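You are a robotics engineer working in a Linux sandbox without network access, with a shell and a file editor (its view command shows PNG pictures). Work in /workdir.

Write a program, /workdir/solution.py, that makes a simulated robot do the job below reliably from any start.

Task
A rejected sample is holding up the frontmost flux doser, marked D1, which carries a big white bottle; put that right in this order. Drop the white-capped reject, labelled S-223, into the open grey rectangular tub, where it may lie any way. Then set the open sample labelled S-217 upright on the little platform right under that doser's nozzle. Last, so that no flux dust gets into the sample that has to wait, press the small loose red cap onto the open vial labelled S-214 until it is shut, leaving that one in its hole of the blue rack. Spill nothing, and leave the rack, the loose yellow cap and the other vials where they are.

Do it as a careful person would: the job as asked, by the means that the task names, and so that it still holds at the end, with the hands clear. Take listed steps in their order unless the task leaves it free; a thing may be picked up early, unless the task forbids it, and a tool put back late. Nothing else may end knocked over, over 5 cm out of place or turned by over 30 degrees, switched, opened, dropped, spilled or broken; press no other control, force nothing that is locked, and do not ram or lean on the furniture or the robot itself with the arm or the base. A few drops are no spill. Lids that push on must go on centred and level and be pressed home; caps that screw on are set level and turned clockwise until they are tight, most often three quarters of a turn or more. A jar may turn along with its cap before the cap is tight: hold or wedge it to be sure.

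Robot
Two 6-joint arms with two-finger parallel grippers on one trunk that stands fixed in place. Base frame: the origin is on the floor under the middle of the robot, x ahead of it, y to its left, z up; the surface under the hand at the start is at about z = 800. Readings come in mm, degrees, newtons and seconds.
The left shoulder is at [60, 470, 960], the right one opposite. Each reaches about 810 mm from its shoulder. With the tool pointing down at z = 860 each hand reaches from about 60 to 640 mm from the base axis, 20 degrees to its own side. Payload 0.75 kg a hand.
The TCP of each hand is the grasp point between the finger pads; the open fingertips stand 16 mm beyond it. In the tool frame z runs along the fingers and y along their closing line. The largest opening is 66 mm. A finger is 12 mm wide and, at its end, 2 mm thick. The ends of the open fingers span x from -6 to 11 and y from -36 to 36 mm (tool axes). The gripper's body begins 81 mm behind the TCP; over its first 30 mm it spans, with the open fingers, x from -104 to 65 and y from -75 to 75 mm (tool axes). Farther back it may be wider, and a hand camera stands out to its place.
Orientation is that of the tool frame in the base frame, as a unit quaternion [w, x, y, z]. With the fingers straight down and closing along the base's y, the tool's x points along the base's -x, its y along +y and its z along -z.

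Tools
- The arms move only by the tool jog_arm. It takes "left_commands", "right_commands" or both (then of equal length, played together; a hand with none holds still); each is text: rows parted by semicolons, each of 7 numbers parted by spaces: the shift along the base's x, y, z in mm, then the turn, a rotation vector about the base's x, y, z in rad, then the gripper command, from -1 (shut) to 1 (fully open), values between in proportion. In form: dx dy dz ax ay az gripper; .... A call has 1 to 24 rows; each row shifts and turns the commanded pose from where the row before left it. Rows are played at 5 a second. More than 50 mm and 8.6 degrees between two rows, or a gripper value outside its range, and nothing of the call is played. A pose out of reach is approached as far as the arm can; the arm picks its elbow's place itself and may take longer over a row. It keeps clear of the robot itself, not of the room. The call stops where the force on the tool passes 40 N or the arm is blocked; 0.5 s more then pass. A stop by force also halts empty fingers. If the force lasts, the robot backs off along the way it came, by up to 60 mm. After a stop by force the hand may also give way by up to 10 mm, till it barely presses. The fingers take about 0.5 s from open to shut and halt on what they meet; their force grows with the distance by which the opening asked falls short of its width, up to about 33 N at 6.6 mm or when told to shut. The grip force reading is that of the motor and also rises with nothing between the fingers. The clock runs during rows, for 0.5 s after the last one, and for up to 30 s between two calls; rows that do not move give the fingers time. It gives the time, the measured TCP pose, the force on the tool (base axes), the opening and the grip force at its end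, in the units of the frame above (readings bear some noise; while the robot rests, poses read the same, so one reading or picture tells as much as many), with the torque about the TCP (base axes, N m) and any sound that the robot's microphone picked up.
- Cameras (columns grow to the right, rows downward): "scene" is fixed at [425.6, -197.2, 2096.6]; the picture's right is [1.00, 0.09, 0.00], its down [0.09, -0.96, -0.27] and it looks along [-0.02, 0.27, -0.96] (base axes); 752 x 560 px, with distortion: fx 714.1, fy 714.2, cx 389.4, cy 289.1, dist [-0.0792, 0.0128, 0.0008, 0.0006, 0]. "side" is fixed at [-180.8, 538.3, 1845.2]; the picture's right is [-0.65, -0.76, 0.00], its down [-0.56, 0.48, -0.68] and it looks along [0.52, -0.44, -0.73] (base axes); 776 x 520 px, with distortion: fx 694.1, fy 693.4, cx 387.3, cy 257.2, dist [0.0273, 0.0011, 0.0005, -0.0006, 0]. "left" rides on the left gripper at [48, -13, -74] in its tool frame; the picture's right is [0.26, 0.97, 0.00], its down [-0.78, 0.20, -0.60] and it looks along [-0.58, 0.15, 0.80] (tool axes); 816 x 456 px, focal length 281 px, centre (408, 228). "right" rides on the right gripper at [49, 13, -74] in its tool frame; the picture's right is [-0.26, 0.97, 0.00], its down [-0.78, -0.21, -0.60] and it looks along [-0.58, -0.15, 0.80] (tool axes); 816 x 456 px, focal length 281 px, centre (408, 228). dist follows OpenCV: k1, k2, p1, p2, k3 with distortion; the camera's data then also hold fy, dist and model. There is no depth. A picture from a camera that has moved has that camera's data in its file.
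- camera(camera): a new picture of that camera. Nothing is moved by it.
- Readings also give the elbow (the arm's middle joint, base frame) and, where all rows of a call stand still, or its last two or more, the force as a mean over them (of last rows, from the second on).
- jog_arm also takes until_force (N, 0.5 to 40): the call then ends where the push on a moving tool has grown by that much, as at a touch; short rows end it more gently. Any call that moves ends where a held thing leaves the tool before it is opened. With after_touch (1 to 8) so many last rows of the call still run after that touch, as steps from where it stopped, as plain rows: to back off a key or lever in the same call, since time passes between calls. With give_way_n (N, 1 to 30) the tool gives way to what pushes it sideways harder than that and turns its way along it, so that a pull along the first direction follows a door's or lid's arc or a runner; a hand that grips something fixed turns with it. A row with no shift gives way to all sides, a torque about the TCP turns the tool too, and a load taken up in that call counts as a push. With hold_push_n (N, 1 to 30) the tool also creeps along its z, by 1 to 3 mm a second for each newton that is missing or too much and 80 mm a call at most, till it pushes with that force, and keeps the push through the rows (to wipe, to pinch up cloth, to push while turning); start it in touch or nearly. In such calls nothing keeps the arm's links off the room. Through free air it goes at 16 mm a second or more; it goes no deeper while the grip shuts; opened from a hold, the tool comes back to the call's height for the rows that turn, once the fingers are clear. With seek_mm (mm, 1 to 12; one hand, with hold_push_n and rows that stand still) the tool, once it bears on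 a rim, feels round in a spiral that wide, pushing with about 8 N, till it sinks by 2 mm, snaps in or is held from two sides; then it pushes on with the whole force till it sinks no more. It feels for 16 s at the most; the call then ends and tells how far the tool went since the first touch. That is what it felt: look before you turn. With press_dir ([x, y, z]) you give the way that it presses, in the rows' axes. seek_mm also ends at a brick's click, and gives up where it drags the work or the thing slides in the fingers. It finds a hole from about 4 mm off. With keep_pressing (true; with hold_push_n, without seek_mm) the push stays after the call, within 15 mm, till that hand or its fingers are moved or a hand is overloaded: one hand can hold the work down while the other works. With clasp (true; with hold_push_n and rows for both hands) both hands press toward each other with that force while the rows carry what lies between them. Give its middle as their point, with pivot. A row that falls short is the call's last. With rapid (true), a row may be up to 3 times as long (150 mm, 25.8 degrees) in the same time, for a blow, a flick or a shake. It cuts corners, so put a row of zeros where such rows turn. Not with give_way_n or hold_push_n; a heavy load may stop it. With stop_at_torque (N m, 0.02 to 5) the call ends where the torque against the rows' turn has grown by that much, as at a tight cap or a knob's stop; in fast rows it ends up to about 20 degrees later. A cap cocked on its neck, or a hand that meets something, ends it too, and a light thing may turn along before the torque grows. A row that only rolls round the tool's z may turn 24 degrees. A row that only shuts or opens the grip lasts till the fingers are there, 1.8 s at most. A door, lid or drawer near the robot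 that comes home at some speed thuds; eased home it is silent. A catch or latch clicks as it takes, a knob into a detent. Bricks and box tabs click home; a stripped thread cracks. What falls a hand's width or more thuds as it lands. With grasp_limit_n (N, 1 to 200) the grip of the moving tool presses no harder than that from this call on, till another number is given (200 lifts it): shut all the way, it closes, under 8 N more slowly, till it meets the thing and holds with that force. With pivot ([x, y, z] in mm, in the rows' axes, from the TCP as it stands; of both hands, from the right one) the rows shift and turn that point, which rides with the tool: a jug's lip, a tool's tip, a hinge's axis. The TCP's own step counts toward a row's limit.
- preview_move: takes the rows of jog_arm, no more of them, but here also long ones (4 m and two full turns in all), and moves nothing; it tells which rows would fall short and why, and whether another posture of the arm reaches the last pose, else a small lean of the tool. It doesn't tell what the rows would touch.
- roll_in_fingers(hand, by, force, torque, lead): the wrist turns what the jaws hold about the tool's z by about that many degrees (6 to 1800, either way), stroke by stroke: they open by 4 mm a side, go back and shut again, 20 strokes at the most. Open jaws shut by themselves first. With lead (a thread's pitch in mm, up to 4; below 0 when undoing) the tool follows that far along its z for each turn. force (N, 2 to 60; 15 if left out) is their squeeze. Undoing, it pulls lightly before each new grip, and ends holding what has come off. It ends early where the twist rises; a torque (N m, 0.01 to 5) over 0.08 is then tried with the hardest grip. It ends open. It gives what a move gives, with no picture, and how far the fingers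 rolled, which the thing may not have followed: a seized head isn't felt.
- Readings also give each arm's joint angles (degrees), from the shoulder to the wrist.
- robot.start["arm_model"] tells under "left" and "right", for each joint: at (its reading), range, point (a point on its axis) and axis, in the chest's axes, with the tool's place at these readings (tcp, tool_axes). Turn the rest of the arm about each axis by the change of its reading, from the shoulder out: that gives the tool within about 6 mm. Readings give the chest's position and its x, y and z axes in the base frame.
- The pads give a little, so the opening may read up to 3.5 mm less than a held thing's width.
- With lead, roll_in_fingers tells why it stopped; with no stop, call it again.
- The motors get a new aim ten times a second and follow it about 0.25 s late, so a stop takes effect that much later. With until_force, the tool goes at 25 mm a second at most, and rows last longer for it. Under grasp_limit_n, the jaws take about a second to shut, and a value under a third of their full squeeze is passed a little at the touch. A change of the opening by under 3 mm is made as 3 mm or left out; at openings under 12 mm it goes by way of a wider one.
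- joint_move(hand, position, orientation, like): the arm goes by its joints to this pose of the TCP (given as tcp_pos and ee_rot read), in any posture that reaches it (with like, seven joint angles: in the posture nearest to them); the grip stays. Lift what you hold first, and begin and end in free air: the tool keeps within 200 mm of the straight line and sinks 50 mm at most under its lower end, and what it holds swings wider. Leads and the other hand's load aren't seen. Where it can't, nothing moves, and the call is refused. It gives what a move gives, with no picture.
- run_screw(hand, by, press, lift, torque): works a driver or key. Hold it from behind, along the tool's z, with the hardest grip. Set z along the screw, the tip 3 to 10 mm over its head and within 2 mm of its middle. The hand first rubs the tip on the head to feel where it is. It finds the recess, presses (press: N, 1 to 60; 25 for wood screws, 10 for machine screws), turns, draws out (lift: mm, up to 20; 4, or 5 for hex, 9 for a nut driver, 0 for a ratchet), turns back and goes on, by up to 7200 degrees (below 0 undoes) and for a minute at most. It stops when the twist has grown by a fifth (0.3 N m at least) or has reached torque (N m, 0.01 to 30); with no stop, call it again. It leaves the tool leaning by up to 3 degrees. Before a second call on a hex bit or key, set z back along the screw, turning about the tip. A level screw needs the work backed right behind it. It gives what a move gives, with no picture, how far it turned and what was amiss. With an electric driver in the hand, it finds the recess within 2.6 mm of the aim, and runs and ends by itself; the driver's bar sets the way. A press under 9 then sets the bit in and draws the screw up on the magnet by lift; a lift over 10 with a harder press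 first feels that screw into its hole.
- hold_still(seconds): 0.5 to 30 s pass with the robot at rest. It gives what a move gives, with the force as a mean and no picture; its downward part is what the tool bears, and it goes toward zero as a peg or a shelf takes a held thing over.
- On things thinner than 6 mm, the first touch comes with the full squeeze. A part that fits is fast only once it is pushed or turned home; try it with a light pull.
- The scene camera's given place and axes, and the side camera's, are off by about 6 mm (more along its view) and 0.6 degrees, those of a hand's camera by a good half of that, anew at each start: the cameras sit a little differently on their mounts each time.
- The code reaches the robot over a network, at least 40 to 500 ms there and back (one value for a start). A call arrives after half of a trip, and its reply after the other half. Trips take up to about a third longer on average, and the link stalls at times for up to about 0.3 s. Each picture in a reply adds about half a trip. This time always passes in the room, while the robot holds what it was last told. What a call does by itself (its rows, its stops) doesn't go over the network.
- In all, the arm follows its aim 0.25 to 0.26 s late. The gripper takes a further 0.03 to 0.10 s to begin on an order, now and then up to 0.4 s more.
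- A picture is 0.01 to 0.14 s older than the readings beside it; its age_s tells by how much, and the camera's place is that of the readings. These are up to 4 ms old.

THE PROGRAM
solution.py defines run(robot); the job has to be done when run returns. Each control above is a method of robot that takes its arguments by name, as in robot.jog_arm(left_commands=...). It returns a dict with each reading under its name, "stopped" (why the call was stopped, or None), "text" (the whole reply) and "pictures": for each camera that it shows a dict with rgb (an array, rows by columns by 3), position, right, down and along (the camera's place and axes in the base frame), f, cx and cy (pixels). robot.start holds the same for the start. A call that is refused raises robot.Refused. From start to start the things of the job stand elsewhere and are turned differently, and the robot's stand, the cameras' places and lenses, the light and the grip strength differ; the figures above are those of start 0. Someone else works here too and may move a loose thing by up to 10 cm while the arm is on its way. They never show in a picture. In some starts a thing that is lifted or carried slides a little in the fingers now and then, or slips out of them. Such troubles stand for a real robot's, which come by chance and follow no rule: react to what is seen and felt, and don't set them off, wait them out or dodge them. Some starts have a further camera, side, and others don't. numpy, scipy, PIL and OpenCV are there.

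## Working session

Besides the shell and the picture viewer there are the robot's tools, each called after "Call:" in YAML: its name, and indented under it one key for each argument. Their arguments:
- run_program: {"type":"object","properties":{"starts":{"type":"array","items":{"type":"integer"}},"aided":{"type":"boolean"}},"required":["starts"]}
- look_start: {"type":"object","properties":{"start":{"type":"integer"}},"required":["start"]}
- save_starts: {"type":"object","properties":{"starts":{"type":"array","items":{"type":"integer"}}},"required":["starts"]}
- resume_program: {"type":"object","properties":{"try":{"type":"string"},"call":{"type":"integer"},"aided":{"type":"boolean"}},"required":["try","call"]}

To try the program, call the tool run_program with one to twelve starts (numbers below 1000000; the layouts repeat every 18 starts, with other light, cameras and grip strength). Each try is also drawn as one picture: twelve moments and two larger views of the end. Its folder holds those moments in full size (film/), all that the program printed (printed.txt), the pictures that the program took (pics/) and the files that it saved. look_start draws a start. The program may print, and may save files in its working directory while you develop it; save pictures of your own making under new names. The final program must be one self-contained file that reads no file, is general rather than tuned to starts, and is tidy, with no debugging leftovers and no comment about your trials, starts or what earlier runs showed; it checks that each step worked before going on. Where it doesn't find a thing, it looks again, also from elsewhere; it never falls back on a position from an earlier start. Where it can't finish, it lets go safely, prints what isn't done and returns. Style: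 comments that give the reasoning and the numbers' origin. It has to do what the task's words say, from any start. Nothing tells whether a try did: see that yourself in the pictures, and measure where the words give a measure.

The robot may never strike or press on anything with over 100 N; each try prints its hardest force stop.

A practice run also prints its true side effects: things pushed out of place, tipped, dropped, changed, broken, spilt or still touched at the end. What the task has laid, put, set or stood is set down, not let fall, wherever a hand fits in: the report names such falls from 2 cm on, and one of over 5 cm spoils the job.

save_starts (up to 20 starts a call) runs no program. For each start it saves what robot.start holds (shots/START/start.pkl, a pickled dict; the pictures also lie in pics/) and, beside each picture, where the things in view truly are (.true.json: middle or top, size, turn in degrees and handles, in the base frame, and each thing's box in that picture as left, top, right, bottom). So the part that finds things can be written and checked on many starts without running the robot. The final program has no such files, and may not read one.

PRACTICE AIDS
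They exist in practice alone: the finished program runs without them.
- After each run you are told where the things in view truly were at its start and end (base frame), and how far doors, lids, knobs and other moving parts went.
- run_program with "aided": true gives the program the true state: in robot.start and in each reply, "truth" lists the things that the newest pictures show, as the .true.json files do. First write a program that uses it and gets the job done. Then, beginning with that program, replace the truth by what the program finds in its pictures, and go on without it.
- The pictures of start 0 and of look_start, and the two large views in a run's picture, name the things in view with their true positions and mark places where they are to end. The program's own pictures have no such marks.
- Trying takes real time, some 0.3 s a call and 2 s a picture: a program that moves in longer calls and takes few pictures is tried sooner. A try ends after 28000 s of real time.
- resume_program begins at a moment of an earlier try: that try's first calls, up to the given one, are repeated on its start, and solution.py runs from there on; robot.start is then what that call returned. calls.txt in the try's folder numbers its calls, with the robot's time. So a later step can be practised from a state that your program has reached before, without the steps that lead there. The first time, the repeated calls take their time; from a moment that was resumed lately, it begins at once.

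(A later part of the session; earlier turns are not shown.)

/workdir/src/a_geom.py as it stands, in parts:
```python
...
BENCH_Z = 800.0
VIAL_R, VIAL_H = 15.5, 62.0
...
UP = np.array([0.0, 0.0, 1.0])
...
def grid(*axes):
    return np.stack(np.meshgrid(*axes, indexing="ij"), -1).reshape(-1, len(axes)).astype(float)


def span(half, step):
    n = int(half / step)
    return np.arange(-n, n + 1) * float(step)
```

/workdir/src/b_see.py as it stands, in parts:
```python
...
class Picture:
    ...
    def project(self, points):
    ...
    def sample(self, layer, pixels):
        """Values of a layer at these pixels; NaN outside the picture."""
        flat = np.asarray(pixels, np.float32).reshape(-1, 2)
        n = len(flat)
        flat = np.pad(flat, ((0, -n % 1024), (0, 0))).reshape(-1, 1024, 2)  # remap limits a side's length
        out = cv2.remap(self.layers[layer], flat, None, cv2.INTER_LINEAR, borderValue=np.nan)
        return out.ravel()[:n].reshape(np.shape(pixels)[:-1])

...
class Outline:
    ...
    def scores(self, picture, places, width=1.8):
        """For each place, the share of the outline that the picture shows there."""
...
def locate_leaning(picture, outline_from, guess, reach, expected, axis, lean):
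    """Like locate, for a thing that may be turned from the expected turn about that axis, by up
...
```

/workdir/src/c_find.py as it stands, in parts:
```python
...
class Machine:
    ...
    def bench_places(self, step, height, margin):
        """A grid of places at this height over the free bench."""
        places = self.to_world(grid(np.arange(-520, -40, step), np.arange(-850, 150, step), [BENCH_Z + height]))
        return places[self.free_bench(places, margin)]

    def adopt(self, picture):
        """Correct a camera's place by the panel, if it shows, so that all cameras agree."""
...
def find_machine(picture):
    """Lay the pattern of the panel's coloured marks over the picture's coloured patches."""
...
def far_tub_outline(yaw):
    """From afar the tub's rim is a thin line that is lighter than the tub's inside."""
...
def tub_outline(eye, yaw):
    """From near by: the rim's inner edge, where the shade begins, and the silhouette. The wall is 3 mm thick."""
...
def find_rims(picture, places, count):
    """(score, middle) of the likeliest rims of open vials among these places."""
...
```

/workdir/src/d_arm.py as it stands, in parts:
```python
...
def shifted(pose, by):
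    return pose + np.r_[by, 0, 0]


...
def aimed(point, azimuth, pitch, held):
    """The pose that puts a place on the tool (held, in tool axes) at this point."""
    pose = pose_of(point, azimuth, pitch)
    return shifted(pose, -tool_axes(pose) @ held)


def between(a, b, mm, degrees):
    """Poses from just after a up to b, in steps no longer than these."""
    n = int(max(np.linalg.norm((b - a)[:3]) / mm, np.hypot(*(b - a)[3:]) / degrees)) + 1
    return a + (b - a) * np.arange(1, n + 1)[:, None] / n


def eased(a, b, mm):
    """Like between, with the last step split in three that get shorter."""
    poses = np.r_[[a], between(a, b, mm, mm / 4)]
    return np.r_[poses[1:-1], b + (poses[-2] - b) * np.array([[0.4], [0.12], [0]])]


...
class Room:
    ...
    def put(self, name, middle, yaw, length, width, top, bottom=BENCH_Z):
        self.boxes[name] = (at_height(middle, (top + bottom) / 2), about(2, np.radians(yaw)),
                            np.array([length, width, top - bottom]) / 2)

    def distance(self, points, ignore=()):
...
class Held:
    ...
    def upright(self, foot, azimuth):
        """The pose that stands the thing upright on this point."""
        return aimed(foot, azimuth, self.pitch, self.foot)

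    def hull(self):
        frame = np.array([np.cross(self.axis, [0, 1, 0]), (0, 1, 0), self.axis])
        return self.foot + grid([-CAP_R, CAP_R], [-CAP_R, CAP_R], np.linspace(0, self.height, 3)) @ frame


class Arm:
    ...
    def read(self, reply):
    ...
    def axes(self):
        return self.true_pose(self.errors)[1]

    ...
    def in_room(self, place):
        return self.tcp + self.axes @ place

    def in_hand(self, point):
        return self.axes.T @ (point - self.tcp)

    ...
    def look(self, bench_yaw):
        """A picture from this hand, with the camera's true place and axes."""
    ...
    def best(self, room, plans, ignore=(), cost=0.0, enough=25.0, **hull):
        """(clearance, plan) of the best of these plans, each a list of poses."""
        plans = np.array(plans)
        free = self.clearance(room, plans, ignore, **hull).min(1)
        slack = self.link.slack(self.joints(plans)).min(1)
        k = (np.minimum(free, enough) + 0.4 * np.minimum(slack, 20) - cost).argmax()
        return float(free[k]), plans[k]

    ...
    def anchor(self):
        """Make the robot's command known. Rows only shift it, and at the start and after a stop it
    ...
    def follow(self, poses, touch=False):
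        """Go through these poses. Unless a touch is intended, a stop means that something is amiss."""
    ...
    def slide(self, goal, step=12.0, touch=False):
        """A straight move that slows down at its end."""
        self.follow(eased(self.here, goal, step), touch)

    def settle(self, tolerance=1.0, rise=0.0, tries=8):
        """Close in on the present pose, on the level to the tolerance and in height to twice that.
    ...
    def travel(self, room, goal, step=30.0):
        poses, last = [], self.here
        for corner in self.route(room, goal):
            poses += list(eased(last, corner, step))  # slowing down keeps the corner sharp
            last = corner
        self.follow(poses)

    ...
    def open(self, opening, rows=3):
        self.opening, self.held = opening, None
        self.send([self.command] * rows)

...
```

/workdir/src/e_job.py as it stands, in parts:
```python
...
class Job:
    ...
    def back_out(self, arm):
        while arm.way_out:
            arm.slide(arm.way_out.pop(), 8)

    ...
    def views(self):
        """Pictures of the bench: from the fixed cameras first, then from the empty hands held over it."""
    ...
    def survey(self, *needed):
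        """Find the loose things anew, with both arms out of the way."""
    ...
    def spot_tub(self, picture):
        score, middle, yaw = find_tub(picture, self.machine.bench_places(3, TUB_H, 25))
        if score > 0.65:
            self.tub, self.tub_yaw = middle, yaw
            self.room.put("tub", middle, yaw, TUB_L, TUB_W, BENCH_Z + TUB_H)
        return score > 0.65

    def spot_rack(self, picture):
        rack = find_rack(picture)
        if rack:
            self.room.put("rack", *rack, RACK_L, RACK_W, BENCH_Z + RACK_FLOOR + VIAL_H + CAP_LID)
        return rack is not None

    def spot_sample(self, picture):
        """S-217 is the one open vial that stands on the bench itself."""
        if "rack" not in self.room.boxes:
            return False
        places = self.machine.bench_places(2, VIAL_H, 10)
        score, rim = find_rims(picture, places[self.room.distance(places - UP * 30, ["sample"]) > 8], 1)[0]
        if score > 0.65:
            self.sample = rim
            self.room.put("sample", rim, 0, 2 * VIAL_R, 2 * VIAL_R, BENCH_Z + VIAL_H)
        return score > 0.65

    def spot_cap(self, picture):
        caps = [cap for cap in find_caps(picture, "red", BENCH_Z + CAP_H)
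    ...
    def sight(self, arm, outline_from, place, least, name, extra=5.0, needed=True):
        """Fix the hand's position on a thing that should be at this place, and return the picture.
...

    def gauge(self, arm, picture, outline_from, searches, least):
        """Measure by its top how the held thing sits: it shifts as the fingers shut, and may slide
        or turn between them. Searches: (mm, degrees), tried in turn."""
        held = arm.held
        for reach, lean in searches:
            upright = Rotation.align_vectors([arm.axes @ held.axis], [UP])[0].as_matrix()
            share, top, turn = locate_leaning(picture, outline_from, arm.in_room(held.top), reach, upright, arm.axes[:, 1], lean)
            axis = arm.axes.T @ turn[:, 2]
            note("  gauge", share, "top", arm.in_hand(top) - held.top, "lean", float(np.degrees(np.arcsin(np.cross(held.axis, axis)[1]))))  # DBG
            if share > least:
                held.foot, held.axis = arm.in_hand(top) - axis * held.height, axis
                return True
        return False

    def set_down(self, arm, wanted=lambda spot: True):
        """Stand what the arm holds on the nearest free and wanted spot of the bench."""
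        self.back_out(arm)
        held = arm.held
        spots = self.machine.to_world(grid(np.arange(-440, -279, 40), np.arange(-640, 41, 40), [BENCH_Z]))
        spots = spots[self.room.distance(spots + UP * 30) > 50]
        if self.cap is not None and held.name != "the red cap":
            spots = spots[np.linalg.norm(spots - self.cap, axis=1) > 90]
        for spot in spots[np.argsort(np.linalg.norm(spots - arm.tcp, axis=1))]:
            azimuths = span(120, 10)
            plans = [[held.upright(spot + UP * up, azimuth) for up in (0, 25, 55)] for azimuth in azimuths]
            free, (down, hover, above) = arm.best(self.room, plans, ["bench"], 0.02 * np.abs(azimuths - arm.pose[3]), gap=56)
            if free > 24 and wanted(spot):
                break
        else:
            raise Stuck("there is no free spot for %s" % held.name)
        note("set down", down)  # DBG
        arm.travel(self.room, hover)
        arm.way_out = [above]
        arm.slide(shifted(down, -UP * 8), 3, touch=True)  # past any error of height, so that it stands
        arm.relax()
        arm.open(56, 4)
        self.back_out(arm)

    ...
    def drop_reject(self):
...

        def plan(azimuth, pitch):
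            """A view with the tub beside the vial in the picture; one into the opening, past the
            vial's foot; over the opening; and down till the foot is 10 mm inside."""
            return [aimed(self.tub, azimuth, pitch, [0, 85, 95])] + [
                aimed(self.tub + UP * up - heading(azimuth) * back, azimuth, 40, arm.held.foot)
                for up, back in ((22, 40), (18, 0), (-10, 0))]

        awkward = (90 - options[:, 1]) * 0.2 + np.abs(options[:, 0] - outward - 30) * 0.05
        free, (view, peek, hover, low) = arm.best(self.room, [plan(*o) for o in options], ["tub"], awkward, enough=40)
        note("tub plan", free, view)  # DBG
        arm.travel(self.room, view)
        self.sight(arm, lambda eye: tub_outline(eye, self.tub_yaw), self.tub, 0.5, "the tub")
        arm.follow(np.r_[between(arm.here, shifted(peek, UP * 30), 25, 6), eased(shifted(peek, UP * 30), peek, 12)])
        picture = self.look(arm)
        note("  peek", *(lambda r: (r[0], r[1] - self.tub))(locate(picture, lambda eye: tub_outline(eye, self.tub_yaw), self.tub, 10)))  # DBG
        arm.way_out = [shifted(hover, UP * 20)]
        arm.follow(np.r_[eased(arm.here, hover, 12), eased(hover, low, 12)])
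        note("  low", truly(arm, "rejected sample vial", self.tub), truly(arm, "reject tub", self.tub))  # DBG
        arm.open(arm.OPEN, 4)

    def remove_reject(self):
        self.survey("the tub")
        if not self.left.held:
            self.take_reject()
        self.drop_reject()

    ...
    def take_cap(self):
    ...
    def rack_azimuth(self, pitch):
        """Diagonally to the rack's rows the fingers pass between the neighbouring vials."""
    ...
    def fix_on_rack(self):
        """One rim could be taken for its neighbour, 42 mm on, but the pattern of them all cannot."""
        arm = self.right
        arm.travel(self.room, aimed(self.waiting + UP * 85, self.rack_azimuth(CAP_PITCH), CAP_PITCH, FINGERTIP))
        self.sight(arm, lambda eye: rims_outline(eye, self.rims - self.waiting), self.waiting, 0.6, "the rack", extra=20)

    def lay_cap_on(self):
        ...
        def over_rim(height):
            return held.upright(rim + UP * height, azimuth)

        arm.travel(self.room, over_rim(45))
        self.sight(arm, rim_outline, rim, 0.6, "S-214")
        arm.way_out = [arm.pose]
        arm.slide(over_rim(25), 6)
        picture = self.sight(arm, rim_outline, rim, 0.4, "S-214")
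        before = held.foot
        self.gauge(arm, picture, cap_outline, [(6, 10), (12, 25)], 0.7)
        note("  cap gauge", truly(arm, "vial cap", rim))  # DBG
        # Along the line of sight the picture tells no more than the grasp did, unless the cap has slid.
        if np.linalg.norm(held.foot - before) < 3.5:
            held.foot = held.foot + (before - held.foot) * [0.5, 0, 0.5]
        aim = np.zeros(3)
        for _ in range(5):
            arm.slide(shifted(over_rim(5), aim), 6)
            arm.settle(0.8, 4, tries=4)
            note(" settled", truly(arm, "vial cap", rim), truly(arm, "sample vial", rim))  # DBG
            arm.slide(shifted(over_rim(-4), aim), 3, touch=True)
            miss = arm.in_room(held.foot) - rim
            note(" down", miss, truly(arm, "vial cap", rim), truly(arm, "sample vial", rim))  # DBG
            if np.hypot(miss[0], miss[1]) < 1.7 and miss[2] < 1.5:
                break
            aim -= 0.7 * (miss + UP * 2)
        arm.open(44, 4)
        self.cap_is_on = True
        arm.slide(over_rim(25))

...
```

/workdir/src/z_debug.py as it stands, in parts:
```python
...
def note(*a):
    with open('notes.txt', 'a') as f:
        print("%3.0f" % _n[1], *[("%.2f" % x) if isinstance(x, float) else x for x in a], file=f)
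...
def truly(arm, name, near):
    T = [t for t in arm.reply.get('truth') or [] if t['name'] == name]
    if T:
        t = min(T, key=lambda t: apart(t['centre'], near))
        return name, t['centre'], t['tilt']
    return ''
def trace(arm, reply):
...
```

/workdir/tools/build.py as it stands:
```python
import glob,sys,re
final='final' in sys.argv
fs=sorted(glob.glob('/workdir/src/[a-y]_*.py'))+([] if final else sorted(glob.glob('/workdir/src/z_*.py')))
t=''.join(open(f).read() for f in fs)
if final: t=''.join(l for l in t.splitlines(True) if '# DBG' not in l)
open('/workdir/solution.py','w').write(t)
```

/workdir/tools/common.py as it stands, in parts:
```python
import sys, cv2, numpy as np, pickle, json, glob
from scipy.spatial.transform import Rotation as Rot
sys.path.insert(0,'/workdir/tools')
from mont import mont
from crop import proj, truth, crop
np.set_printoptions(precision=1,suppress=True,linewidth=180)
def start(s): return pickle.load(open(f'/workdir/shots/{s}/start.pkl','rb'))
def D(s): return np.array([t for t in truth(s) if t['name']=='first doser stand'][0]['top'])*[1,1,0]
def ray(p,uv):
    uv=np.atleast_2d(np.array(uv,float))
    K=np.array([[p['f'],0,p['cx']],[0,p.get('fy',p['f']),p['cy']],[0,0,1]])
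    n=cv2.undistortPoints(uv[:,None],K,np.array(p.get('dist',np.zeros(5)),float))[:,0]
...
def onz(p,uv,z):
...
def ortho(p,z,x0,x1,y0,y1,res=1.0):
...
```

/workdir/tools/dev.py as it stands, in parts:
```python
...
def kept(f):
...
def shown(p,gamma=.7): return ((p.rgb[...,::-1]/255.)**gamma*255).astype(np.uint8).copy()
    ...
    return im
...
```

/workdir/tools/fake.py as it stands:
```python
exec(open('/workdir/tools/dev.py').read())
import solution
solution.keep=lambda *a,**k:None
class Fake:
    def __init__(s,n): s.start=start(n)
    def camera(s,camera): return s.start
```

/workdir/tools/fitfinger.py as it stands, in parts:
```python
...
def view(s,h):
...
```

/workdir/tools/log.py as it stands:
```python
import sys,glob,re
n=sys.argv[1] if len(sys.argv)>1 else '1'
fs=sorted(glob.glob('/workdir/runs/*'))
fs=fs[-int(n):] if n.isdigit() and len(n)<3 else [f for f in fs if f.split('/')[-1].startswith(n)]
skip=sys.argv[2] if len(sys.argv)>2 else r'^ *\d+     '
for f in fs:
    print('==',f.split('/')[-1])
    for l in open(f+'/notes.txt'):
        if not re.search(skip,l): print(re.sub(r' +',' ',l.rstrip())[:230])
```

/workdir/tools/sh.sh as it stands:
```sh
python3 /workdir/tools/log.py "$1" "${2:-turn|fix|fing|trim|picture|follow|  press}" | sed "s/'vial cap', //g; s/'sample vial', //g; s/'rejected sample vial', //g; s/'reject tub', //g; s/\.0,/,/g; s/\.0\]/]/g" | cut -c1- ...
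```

```bash
cd /workdir && cat > src/z_probe.py <<'E'


def run(robot):
    job = Job(robot)
    job.left.anchor(); job.right.anchor()
    job.survey("S-214", "the red cap")
    arm = job.right
    arm.open(56, 1)
    job.fix_on_rack()
    job.take_cap()
    held, rim = arm.held, job.waiting
    azimuth = job.rack_azimuth(held.pitch)
    over_rim = lambda h: held.upright(rim + UP * h, azimuth)
    arm.travel(job.room, over_rim(45))
    job.sight(arm, rim_outline, rim, 0.6, "S-214")
    first = True
    for off in [(0, 0), (2, 0), (0, 2), (-2, 0), (0, -2), (2.5, 2.5), (-2.5, 2.5), (-3, -3)]:
        arm.slide(over_rim(25), 6)
        picture = job.sight(arm, rim_outline, rim, 0.4, "S-214")
        f, a = held.foot, held.axis
        job.gauge(arm, picture, cap_outline, [(6, 10)], 0.7)
        held.foot, held.axis = f, a
        arm.slide(shifted(over_rim(4), [*off, 0]), 6)
        note("TRY", off, truly(arm, "vial cap", rim), truly(arm, "sample vial", rim))
        t0 = arm.reply["time_s"]
        reply = robot.jog_arm(right_commands="0 0 0 0 0 0 -1;0 0 0 0 0 0 -1", hold_push_n=6, seek_mm=5, press_dir=[0, 0, -1])
        arm.read(reply); trace(arm, reply)
        if first: note(reply["text"])
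        first = False
        note("  SEEK %.1f s" % (reply["time_s"] - t0), reply["stopped"], [l for l in reply["text"].splitlines() if not l.startswith(("left", "right", "chest", "time"))], arm.force)
        note("  after", arm.in_room(held.foot) - rim, truly(arm, "vial cap", rim), truly(arm, "sample vial", rim), arm.gap)
        reply = robot.jog_arm(right_commands="0 0 8 0 0 0 -1;0 0 8 0 0 0 -1;0 0 8 0 0 0 -1;0 0 8 0 0 0 -1")
        arm.read(reply); trace(arm, reply)
        arm.anchor()
        note("  up", truly(arm, "vial cap", rim), truly(arm, "sample vial", rim))
E
python3 tools/build.py
```

```text
(no output)
```

Call:
run_program:
  starts: [26004]
  aided: true

```text
start 26004: the program crashed; ended at 64 s after 30 calls; force stops 0; side effects: sample/cap is still touched; picture: runs/022_start26004/film.png
truly, at the start (base frame, mm): rejected sample vial middle [706.0, 320.0, 1026.0], turned -90.0 degrees; reject tub middle [235.0, 190.0, 856.0], turned -91.0 degrees; sample vial middle [350.0, 179.0, 831.0], turned -144.0 degrees; first doser stand top [706.0, 320.0, 995.0], turned -90.0 degrees; sample vial middle [419.0, -172.0, 835.0], turned -90.0 degrees; front mixer cup middle [481.0, 433.0, 1206.0], turned to 0.0 degrees (shut 0.0, open 360.0); front mixer clamp middle [471.0, 434.0, 1268.0], turned to 0.0 degrees (shut 0.0, open 155.0); front clamp shoe middle [471.0, 453.0, 1273.0], slid to -0.0 (shut 0.0, open 4.0); jar lid middle [433.0, -475.0, 859.0], turned -90.0 degrees; jar lid middle [433.0, -390.0, 859.0], turned -90.0 degrees; limestone jar middle [433.0, -475.0, 831.0], turned -90.0 degrees; iron ore jar middle [433.0, -390.0, 831.0], turned -90.0 degrees; vial cap middle [419.0, -256.0, 865.0], turned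 -90.0 degrees; vial cap middle [350.0, -300.0, 804.0], turned -90.0 degrees; dosed sample vial middle [419.0, -256.0, 835.0], turned -90.0 degrees; sample spoon middle [468.0, -565.0, 807.0], turned 0.0 degrees
truly, at the end (base frame, mm): rejected sample vial middle [706.0, 320.0, 1026.0], turned -90.0 degrees; reject tub middle [235.0, 190.0, 856.0], turned -91.0 degrees; sample vial middle [350.0, 179.0, 831.0], turned -144.0 degrees; first doser stand top [706.0, 320.0, 995.0], turned -90.0 degrees; sample vial middle [414.0, -167.0, 835.0], turned -80.0 degrees; vial cap middle [419.0, -171.0, 898.0], turned -62.0 degrees; blank vial middle [457.0, -163.0, 835.0], turned -90.0 degrees; vial cap middle [413.0, -249.0, 865.0], turned -88.0 degrees; blank vial middle [457.0, -205.0, 835.0], turned -90.0 degrees; small vial rack middle [436.0, -228.0, 821.0], turned -89.0 degrees; dosed sample vial middle [413.0, -249.0, 835.0], turned -88.0 degrees; rear mixer button middle [529.0, -74.0, 856.0], slid to -0.0 (shut 0.0, open 4.0); steel sample cup middle [568.0, -190.0, 820.0], turned -90.0 degrees; vial cap middle [350.0, -300.0, 804.0], turned -90.0 degrees; front mixer button middle [529.0, -26.0, 856.0], slid to -0.0 (shut 0.0, open 4.0); emergency stop button middle [610.0, -70.0, 874.0], slid to 0.0 (shut 0.0, open 8.0)
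truly, parts that move: front mixer cup turns from 0 (shut) to 360 (open) degrees: 0 at the start, 0 to 0 on the way, 0 at the end; front mixer clamp turns from 0 (shut) to 155 (open) degrees: 0 at the start, 0 to 0 on the way, 0 at the end; front clamp shoe slides from 0 (shut) to 4 (open) mm: -0 at the start, -0 to -0 on the way, -0 at the end; rear mixer button slides from 0 (shut) to 4 (open) mm: -0 at the start, -0 to -0 on the way, -0 at the end; front mixer button slides from 0 (shut) to 4 (open) mm: -0 at the start, -0 to -0 on the way, -0 at the end; emergency stop button slides from 0 (shut) to 8 (open) mm: 0 at the start, 0 to 0 on the way, 0 at the end; dose button slides from 0 (shut) to 4 (open) mm: -0 at the start, -0 to -0 on the way, -0 at the end; grams dial turns from 0 (shut) to 100 (open) degrees: 0 at the start, 0 to 0 on the way, 0 at the end
Traceback (most recent call last):
  File "solution.py", line 1715, in run
    picture = job.sight(arm, rim_outline, rim, 0.4, "S-214")
  File "solution.py", line 1259, in sight
    raise Again("%s is not seen where it was" % name)
<run_path>.Again: S-214 is not seen where it was
```

```bash
cd /workdir && bash tools/sh.sh 022 "turn|fix|fing|trim|picture|follow|  press|sight|^left|^right" 330
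```

```text
== 022_start26004
 6 survey: missing [] tub [238.7 188. 912. ] 87.00 sample [352.6 177.5 862. ] cap [352.7 -69.4 807.8] waiting [ 419.6 -171.3 866. ]
 8 rack plan 60.37 [ 417.7 -173.1 877.4 44.5 65. ]
 13 cap plan 42.62 [350.2 -70.4 818.4 20. 65. ]
 29 cap in hand [ 3.4 0. 12.3] F [3.8 5.8 0.6]
 32 rack plan 57.01 [ 417.6 -173.2 877.4 44.5 64.6]
 38 gauge 0.80 top [-0.4 -0.6 2.2] lean -0.08
 41 TRY (0, 0) ([419, -172, 875], 0) ([419, -172, 835], 0)
 59 truth moved small vial rack [440, -235, 821] [438, -229, 822] 0
 59 time_s: 58.7
the right tool went since the first touch: [-2.2, 8.8, -4.2]
chest position: [-0.4, -0.1, 960]
chest axes: [[1, 0, 0.0002], [0, 1, 0.0001], [-0.0002, -0.0001, 1]]
 59 SEEK 17.6 s None ['the right tool went since the first touch: [-2.2, 8.8, -4.2]'] [-10.4 -12.8 11.4]
 59 after [ 0.1 10.3 -5. ] ([418, -162, 866], 2) ([418, -164, 835], 3) 35.60
 60 up ([411, -164, 869], 5) ([413, -166, 836], 3)
```

```bash
cd /workdir && rm src/z_probe.py && python3 tools/build.py && cat > /tmp/v.py <<'E'
exec(open('/workdir/tools/dev.py').read())
ims=[]
for r in sorted(glob.glob('runs/021_*')):
    fs=sorted(glob.glob(r+'/k*drop_reject.pkl'))
    ims.append(np.hstack([shown(kept(f)[0]) for f in fs]))
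cv2.imwrite('view/a.png',np.vstack(ims))
E
python3 /tmp/v.py
```

```text
(no output)
```

View /workdir/view/a.png

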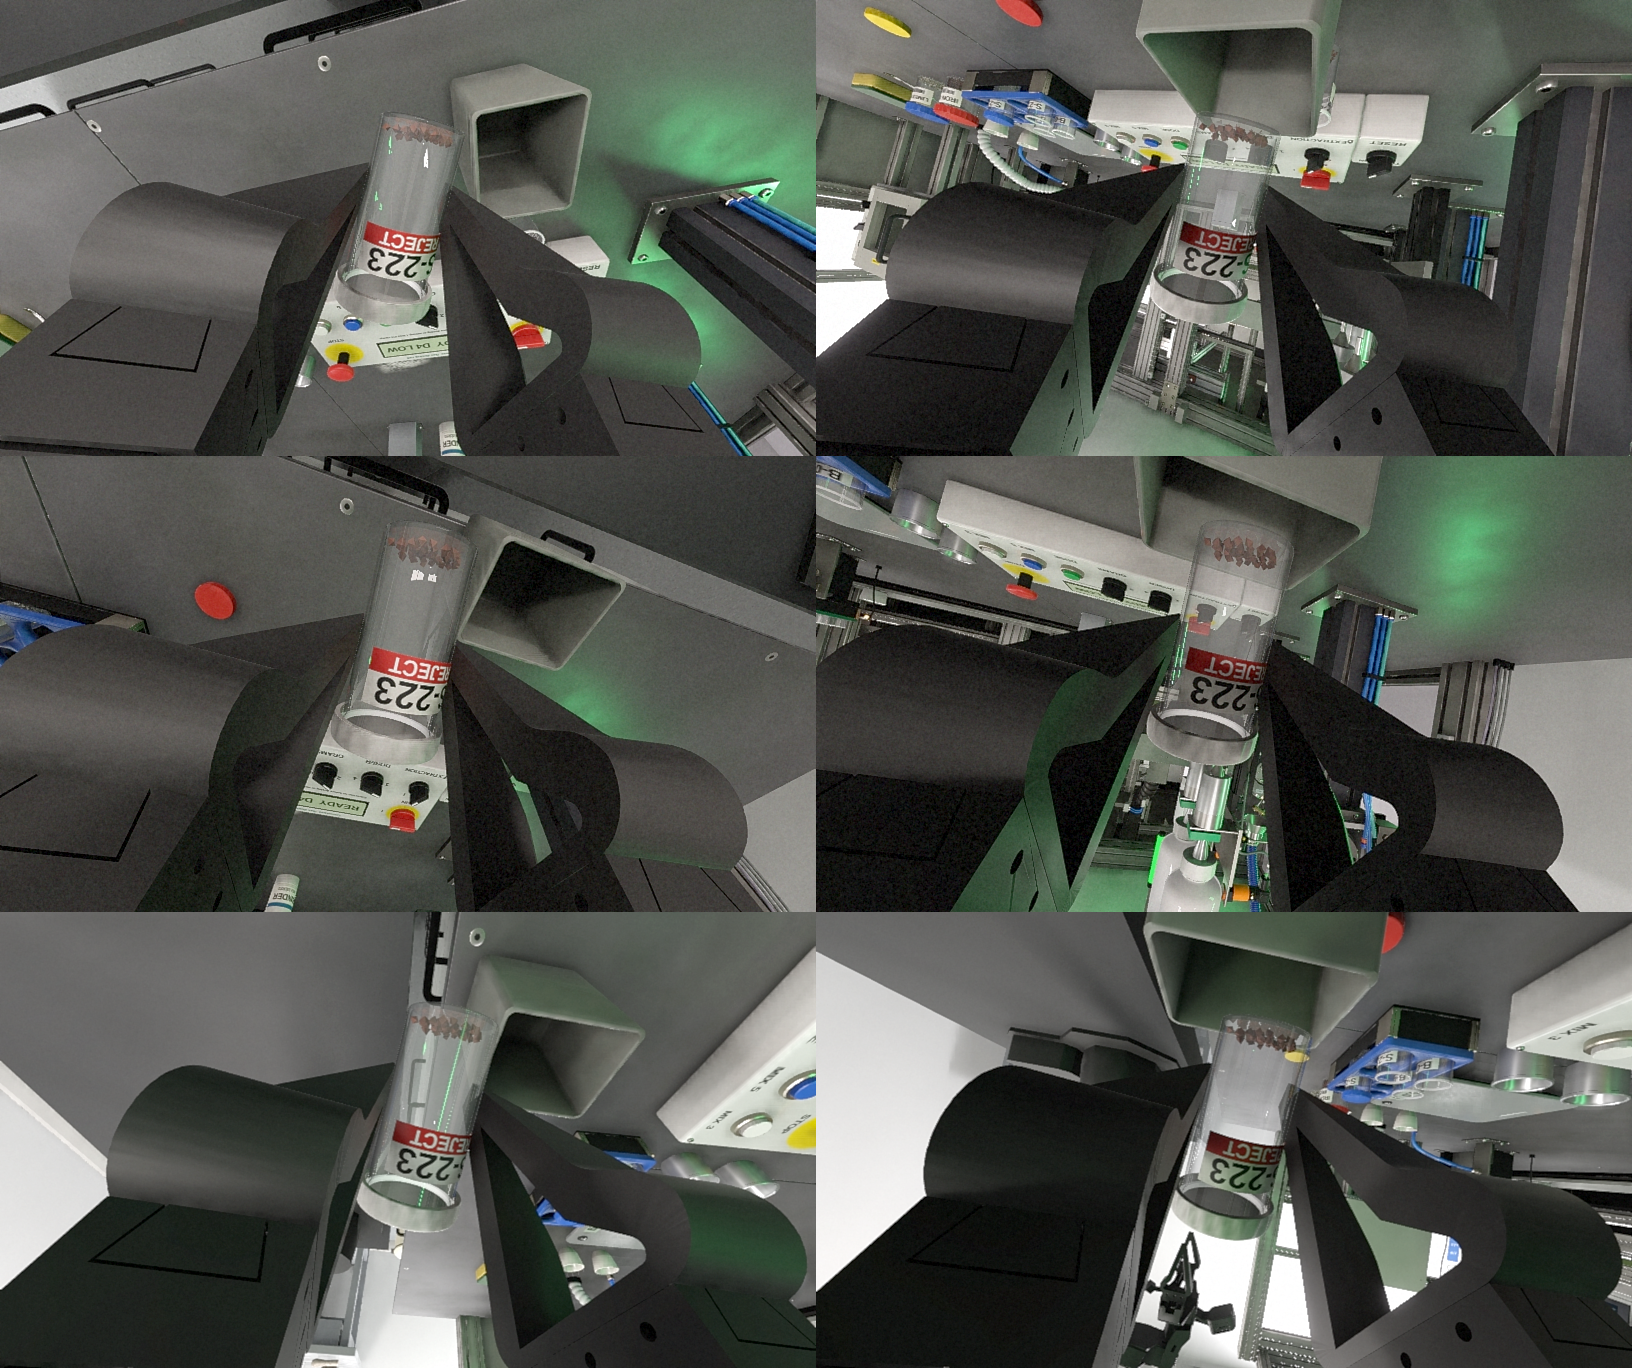

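```bash
cd /workdir && python3 - <<'E'
import re
p='src/e_job.py'; s=open(p).read()
old=s[s.index('    def gauge(self'):s.index('    def set_down(self')]
new='''    def gauge(self, arm, picture, outline_from, searches, least):
        """Measure by its top how the held thing sits: it shifts as the fingers shut, and may slide
        or turn between them. Searches: (mm, degrees), tried in turn."""
        held = arm.held
        for reach, lean in searches:
            upright = Rotation.align_vectors([arm.axes @ held.axis], [UP])[0].as_matrix()
            share, top, turn = locate_leaning(picture, outline_from, arm.in_room(held.top), reach, upright, arm.axes[:, 1], lean)
            note("  gauge", share, "top", arm.in_hand(top) - held.top, "lean", float(np.degrees(np.arcsin(np.cross(held.axis, arm.axes.T @ turn[:, 2])[1]))))  # DBG
            if share > least:
                held.seen(arm.in_hand(top), arm.axes.T @ turn[:, 2], arm.in_hand(picture.pos))
                note("    held", held.top, held.pitch)  # DBG
                return

'''
s=s.replace(old,new)
old=s[s.index('        before = held.foot\n'):s.index('        arm.open(44, 4)')]
new='''        self.gauge(arm, picture, cap_outline, [(6, 10), (12, 25)], 0.7)
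        note("  cap gauge", truly(arm, "vial cap", rim))  # DBG
        # The way down ends short of a push, which would drag the vial about in its hole.
        aim = np.zeros(3)
        for _ in range(5):
            arm.slide(shifted(over_rim(7), aim), 6)
            arm.settle(0.8, 4, tries=4)
            note(" settled", truly(arm, "vial cap", rim), truly(arm, "sample vial", rim))  # DBG
            arm.slide(shifted(over_rim(0), aim), 3, touch=True)
            miss = arm.in_room(held.foot) - rim
            note(" down", miss, truly(arm, "vial cap", rim), truly(arm, "sample vial", rim))  # DBG
            if np.hypot(miss[0], miss[1]) < 1.2 and miss[2] < 2:
                break
            aim -= 0.7 * miss
'''
s=s.replace(old,new)
# the tub
old=s[s.index('        def plan(azimuth, pitch):'):s.index('    def remove_reject')]
new='''        def plan(azimuth, pitch):
            """A view with the tub beside the vial in the picture; over the opening; and down till
            the vial's foot is 10 mm inside."""
            return [aimed(self.tub, azimuth, pitch, [0, 85, 95])] + [
                aimed(self.tub + UP * up, azimuth, 40, arm.held.foot) for up in (18, -10)]

        awkward = (90 - options[:, 1]) * 0.2 + np.abs(options[:, 0] - outward - 30) * 0.05
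        free, (view, hover, low) = arm.best(self.room, [plan(*o) for o in options], ["tub"], awkward, enough=40)
        note("tub plan", free, view)  # DBG
        arm.travel(self.room, view)
        self.sight(arm, lambda eye: tub_outline(eye, self.tub_yaw), self.tub, 0.5, "the tub")
        above = shifted(hover, UP * 30)
        arm.follow(np.r_[between(arm.here, above, 25, 6), eased(above, hover, 12)])
        picture = self.machine.adopt(next(self.views()))
        note("  peek", float(far_tub_outline(self.tub_yaw).scores(picture, self.tub + grid(span(4, 1), span(4, 1), [0]), 2).max()))  # DBG
        self.look(arm)  # DBG
        arm.way_out = [above]
        arm.slide(low)
        note("  low", truly(arm, "rejected sample vial", self.tub), truly(arm, "reject tub", self.tub))  # DBG
        arm.open(arm.OPEN, 4)
        self.back_out(arm)  # DBG
        arm.travel(self.room, aimed(self.tub, view[3], 90, [0, 0, 90]))  # DBG
        self.look(arm)  # DBG

'''
s=s.replace(old,new)
open(p,'w').write(s)
p='src/d_arm.py'; s=open(p).read()
s=s.replace('''    def hull(self):
        frame''','''    def seen(self, top, axis, eye):
        """Weigh a picture's measure of the top and the axis against what was known.

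        A picture is good to 0.3 mm across the line of sight, but only to 3 mm along it and to
        2 degrees. A firm hold is good to 1 mm; a thing that has slid went mostly along its axis.
        """
        sight = (top - eye) / np.linalg.norm(top - eye)
        shift, turn = top - self.top, Rotation.align_vectors([axis], [self.axis])[0]
        turned = turn.magnitude() > np.radians(4.5)
        doubt = np.eye(3) * (4 if turned else 1) ** 2
        if np.linalg.norm(np.cross(shift, sight)) > 2.5:
            doubt += np.eye(3) * 1.5 ** 2 + np.outer(self.axis, self.axis) * 8 ** 2
        top = self.top + doubt @ np.linalg.solve(doubt + np.eye(3) * 0.3 ** 2 + np.outer(sight, sight) * 3 ** 2, shift)
        self.axis = (turn ** (1.0 if turned else 0.3)).apply(self.axis)
        self.foot = top - self.axis * self.height

    def hull(self):
        frame''')
open(p,'w').write(s)
E
cat > /tmp/t.py <<'E'
exec(open('/workdir/tools/dev.py').read())
for r in ('runs/021_start22669','runs/021_start27338'):
    f=sorted(glob.glob(r+'/k*survey.pkl'))[-1]
    p,d=kept(f); m=find_machine(p)
    pl=m.bench_places(2,VIAL_H,10)
    for s,x in find_rims(p,pl,8): print('%.2f'%s,x,p.sample('yellow',p.project(x[None])), p.sample('red',p.project(x[None])))
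    print()
E
python3 tools/build.py; sed -i 's/precision=1,suppress/precision=2,suppress/' tools/common.py; python3 /tmp/t.py
```

```text
1.00 [ 464.9 -279.4  862. ] [-0.1] [-0.1]
1.00 [ 507.4 -279.1  862. ] [-0.1] [-0.2]
1.00 [ 507.7 -322.1  862. ] [-0.2] [-0.2]
0.75 [ 339.5 -381.   862. ] [0.7] [0.1]
0.61 [306.7  82.1 862. ] [0.] [-0.]
0.44 [ 613.4 -289.   862. ] [-0.] [-0.]
0.40 [ 664.3 -592.2  862. ] [nan] [nan]
0.35 [284.6  60.7 862. ] [0.] [-0.]

1.00 [ 425.1 -267.3  862. ] [-0.1] [-0.1]
1.00 [ 466.6 -310.3  862. ] [-0.2] [-0.3]
1.00 [ 466.6 -268.3  862. ] [-0.2] [-0.3]
0.66 [ 342.2 -376.9  862. ] [0.6] [0.1]
0.52 [290.9 -84.5 862. ] [0.1] [-0.]
0.39 [ 436.3 -537.8  862. ] [-0.3] [-0.4]
0.39 [ 426.6 -354.8  862. ] [-1.2] [-1.9]
0.39 [237.9 -80.5 862. ] [0.] [-0.]
```

```bash
cd /workdir && python3 - <<'E'
p='src/e_job.py'; s=open(p).read()
s=s.replace('''        if "rack" not in self.room.boxes:
            return False
        places = self.machine.bench_places(2, VIAL_H, 10)
        score, rim = find_rims(picture, places[self.room.distance(places - UP * 30, ["sample"]) > 8], 1)[0]
        if score > 0.65:
            self.sample = rim
            self.room.put("sample", rim, 0, 2 * VIAL_R, 2 * VIAL_R, BENCH_Z + VIAL_H)
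        return score > 0.65
''','''        if "rack" not in self.room.boxes:
            return False
        places = self.machine.bench_places(2, VIAL_H, 10)
        yellow = picture.sample("yellow", picture.project(places)) > 0.4  # the yellow cap's edge shines like a rim
        score, rim = find_rims(picture, places[~yellow & (self.room.distance(places - UP * 30, ["sample"]) > 8)], 1)[0]
        if score > 0.7:
            self.sample = rim
            self.room.put("sample", rim, 0, 2 * VIAL_R, 2 * VIAL_R, BENCH_Z + VIAL_H)
        return score > 0.7
''')
open(p,'w').write(s)
E
python3 tools/build.py; cat > /tmp/t.py <<'E'
exec(open('/workdir/tools/fake.py').read())
solution.note=lambda *a:None
o=[]
for n in range(0,58):
    j=Job(Fake(n)); p=Picture(j.robot.start['pictures']['scene'])
    j.spot_tub(p); j.spot_rack(p); ok=j.spot_sample(p)
    o.append((ok,float(p.sample('yellow',p.project(j.sample[None]))[0])))
print(sum(a for a,b in o),len(o),max(b for a,b in o))
E
cd /tmp/w; python3 /tmp/t.py
```

```text
Traceback (most recent call last):
  File "/tmp/t.py", line 7, in <module>
    o.append((ok,float(p.sample('yellow',p.project(j.sample[None]))[0])))
                                                   ~~~~~~~~^^^^^^
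TypeError: 'NoneType' object is not subscriptable
```

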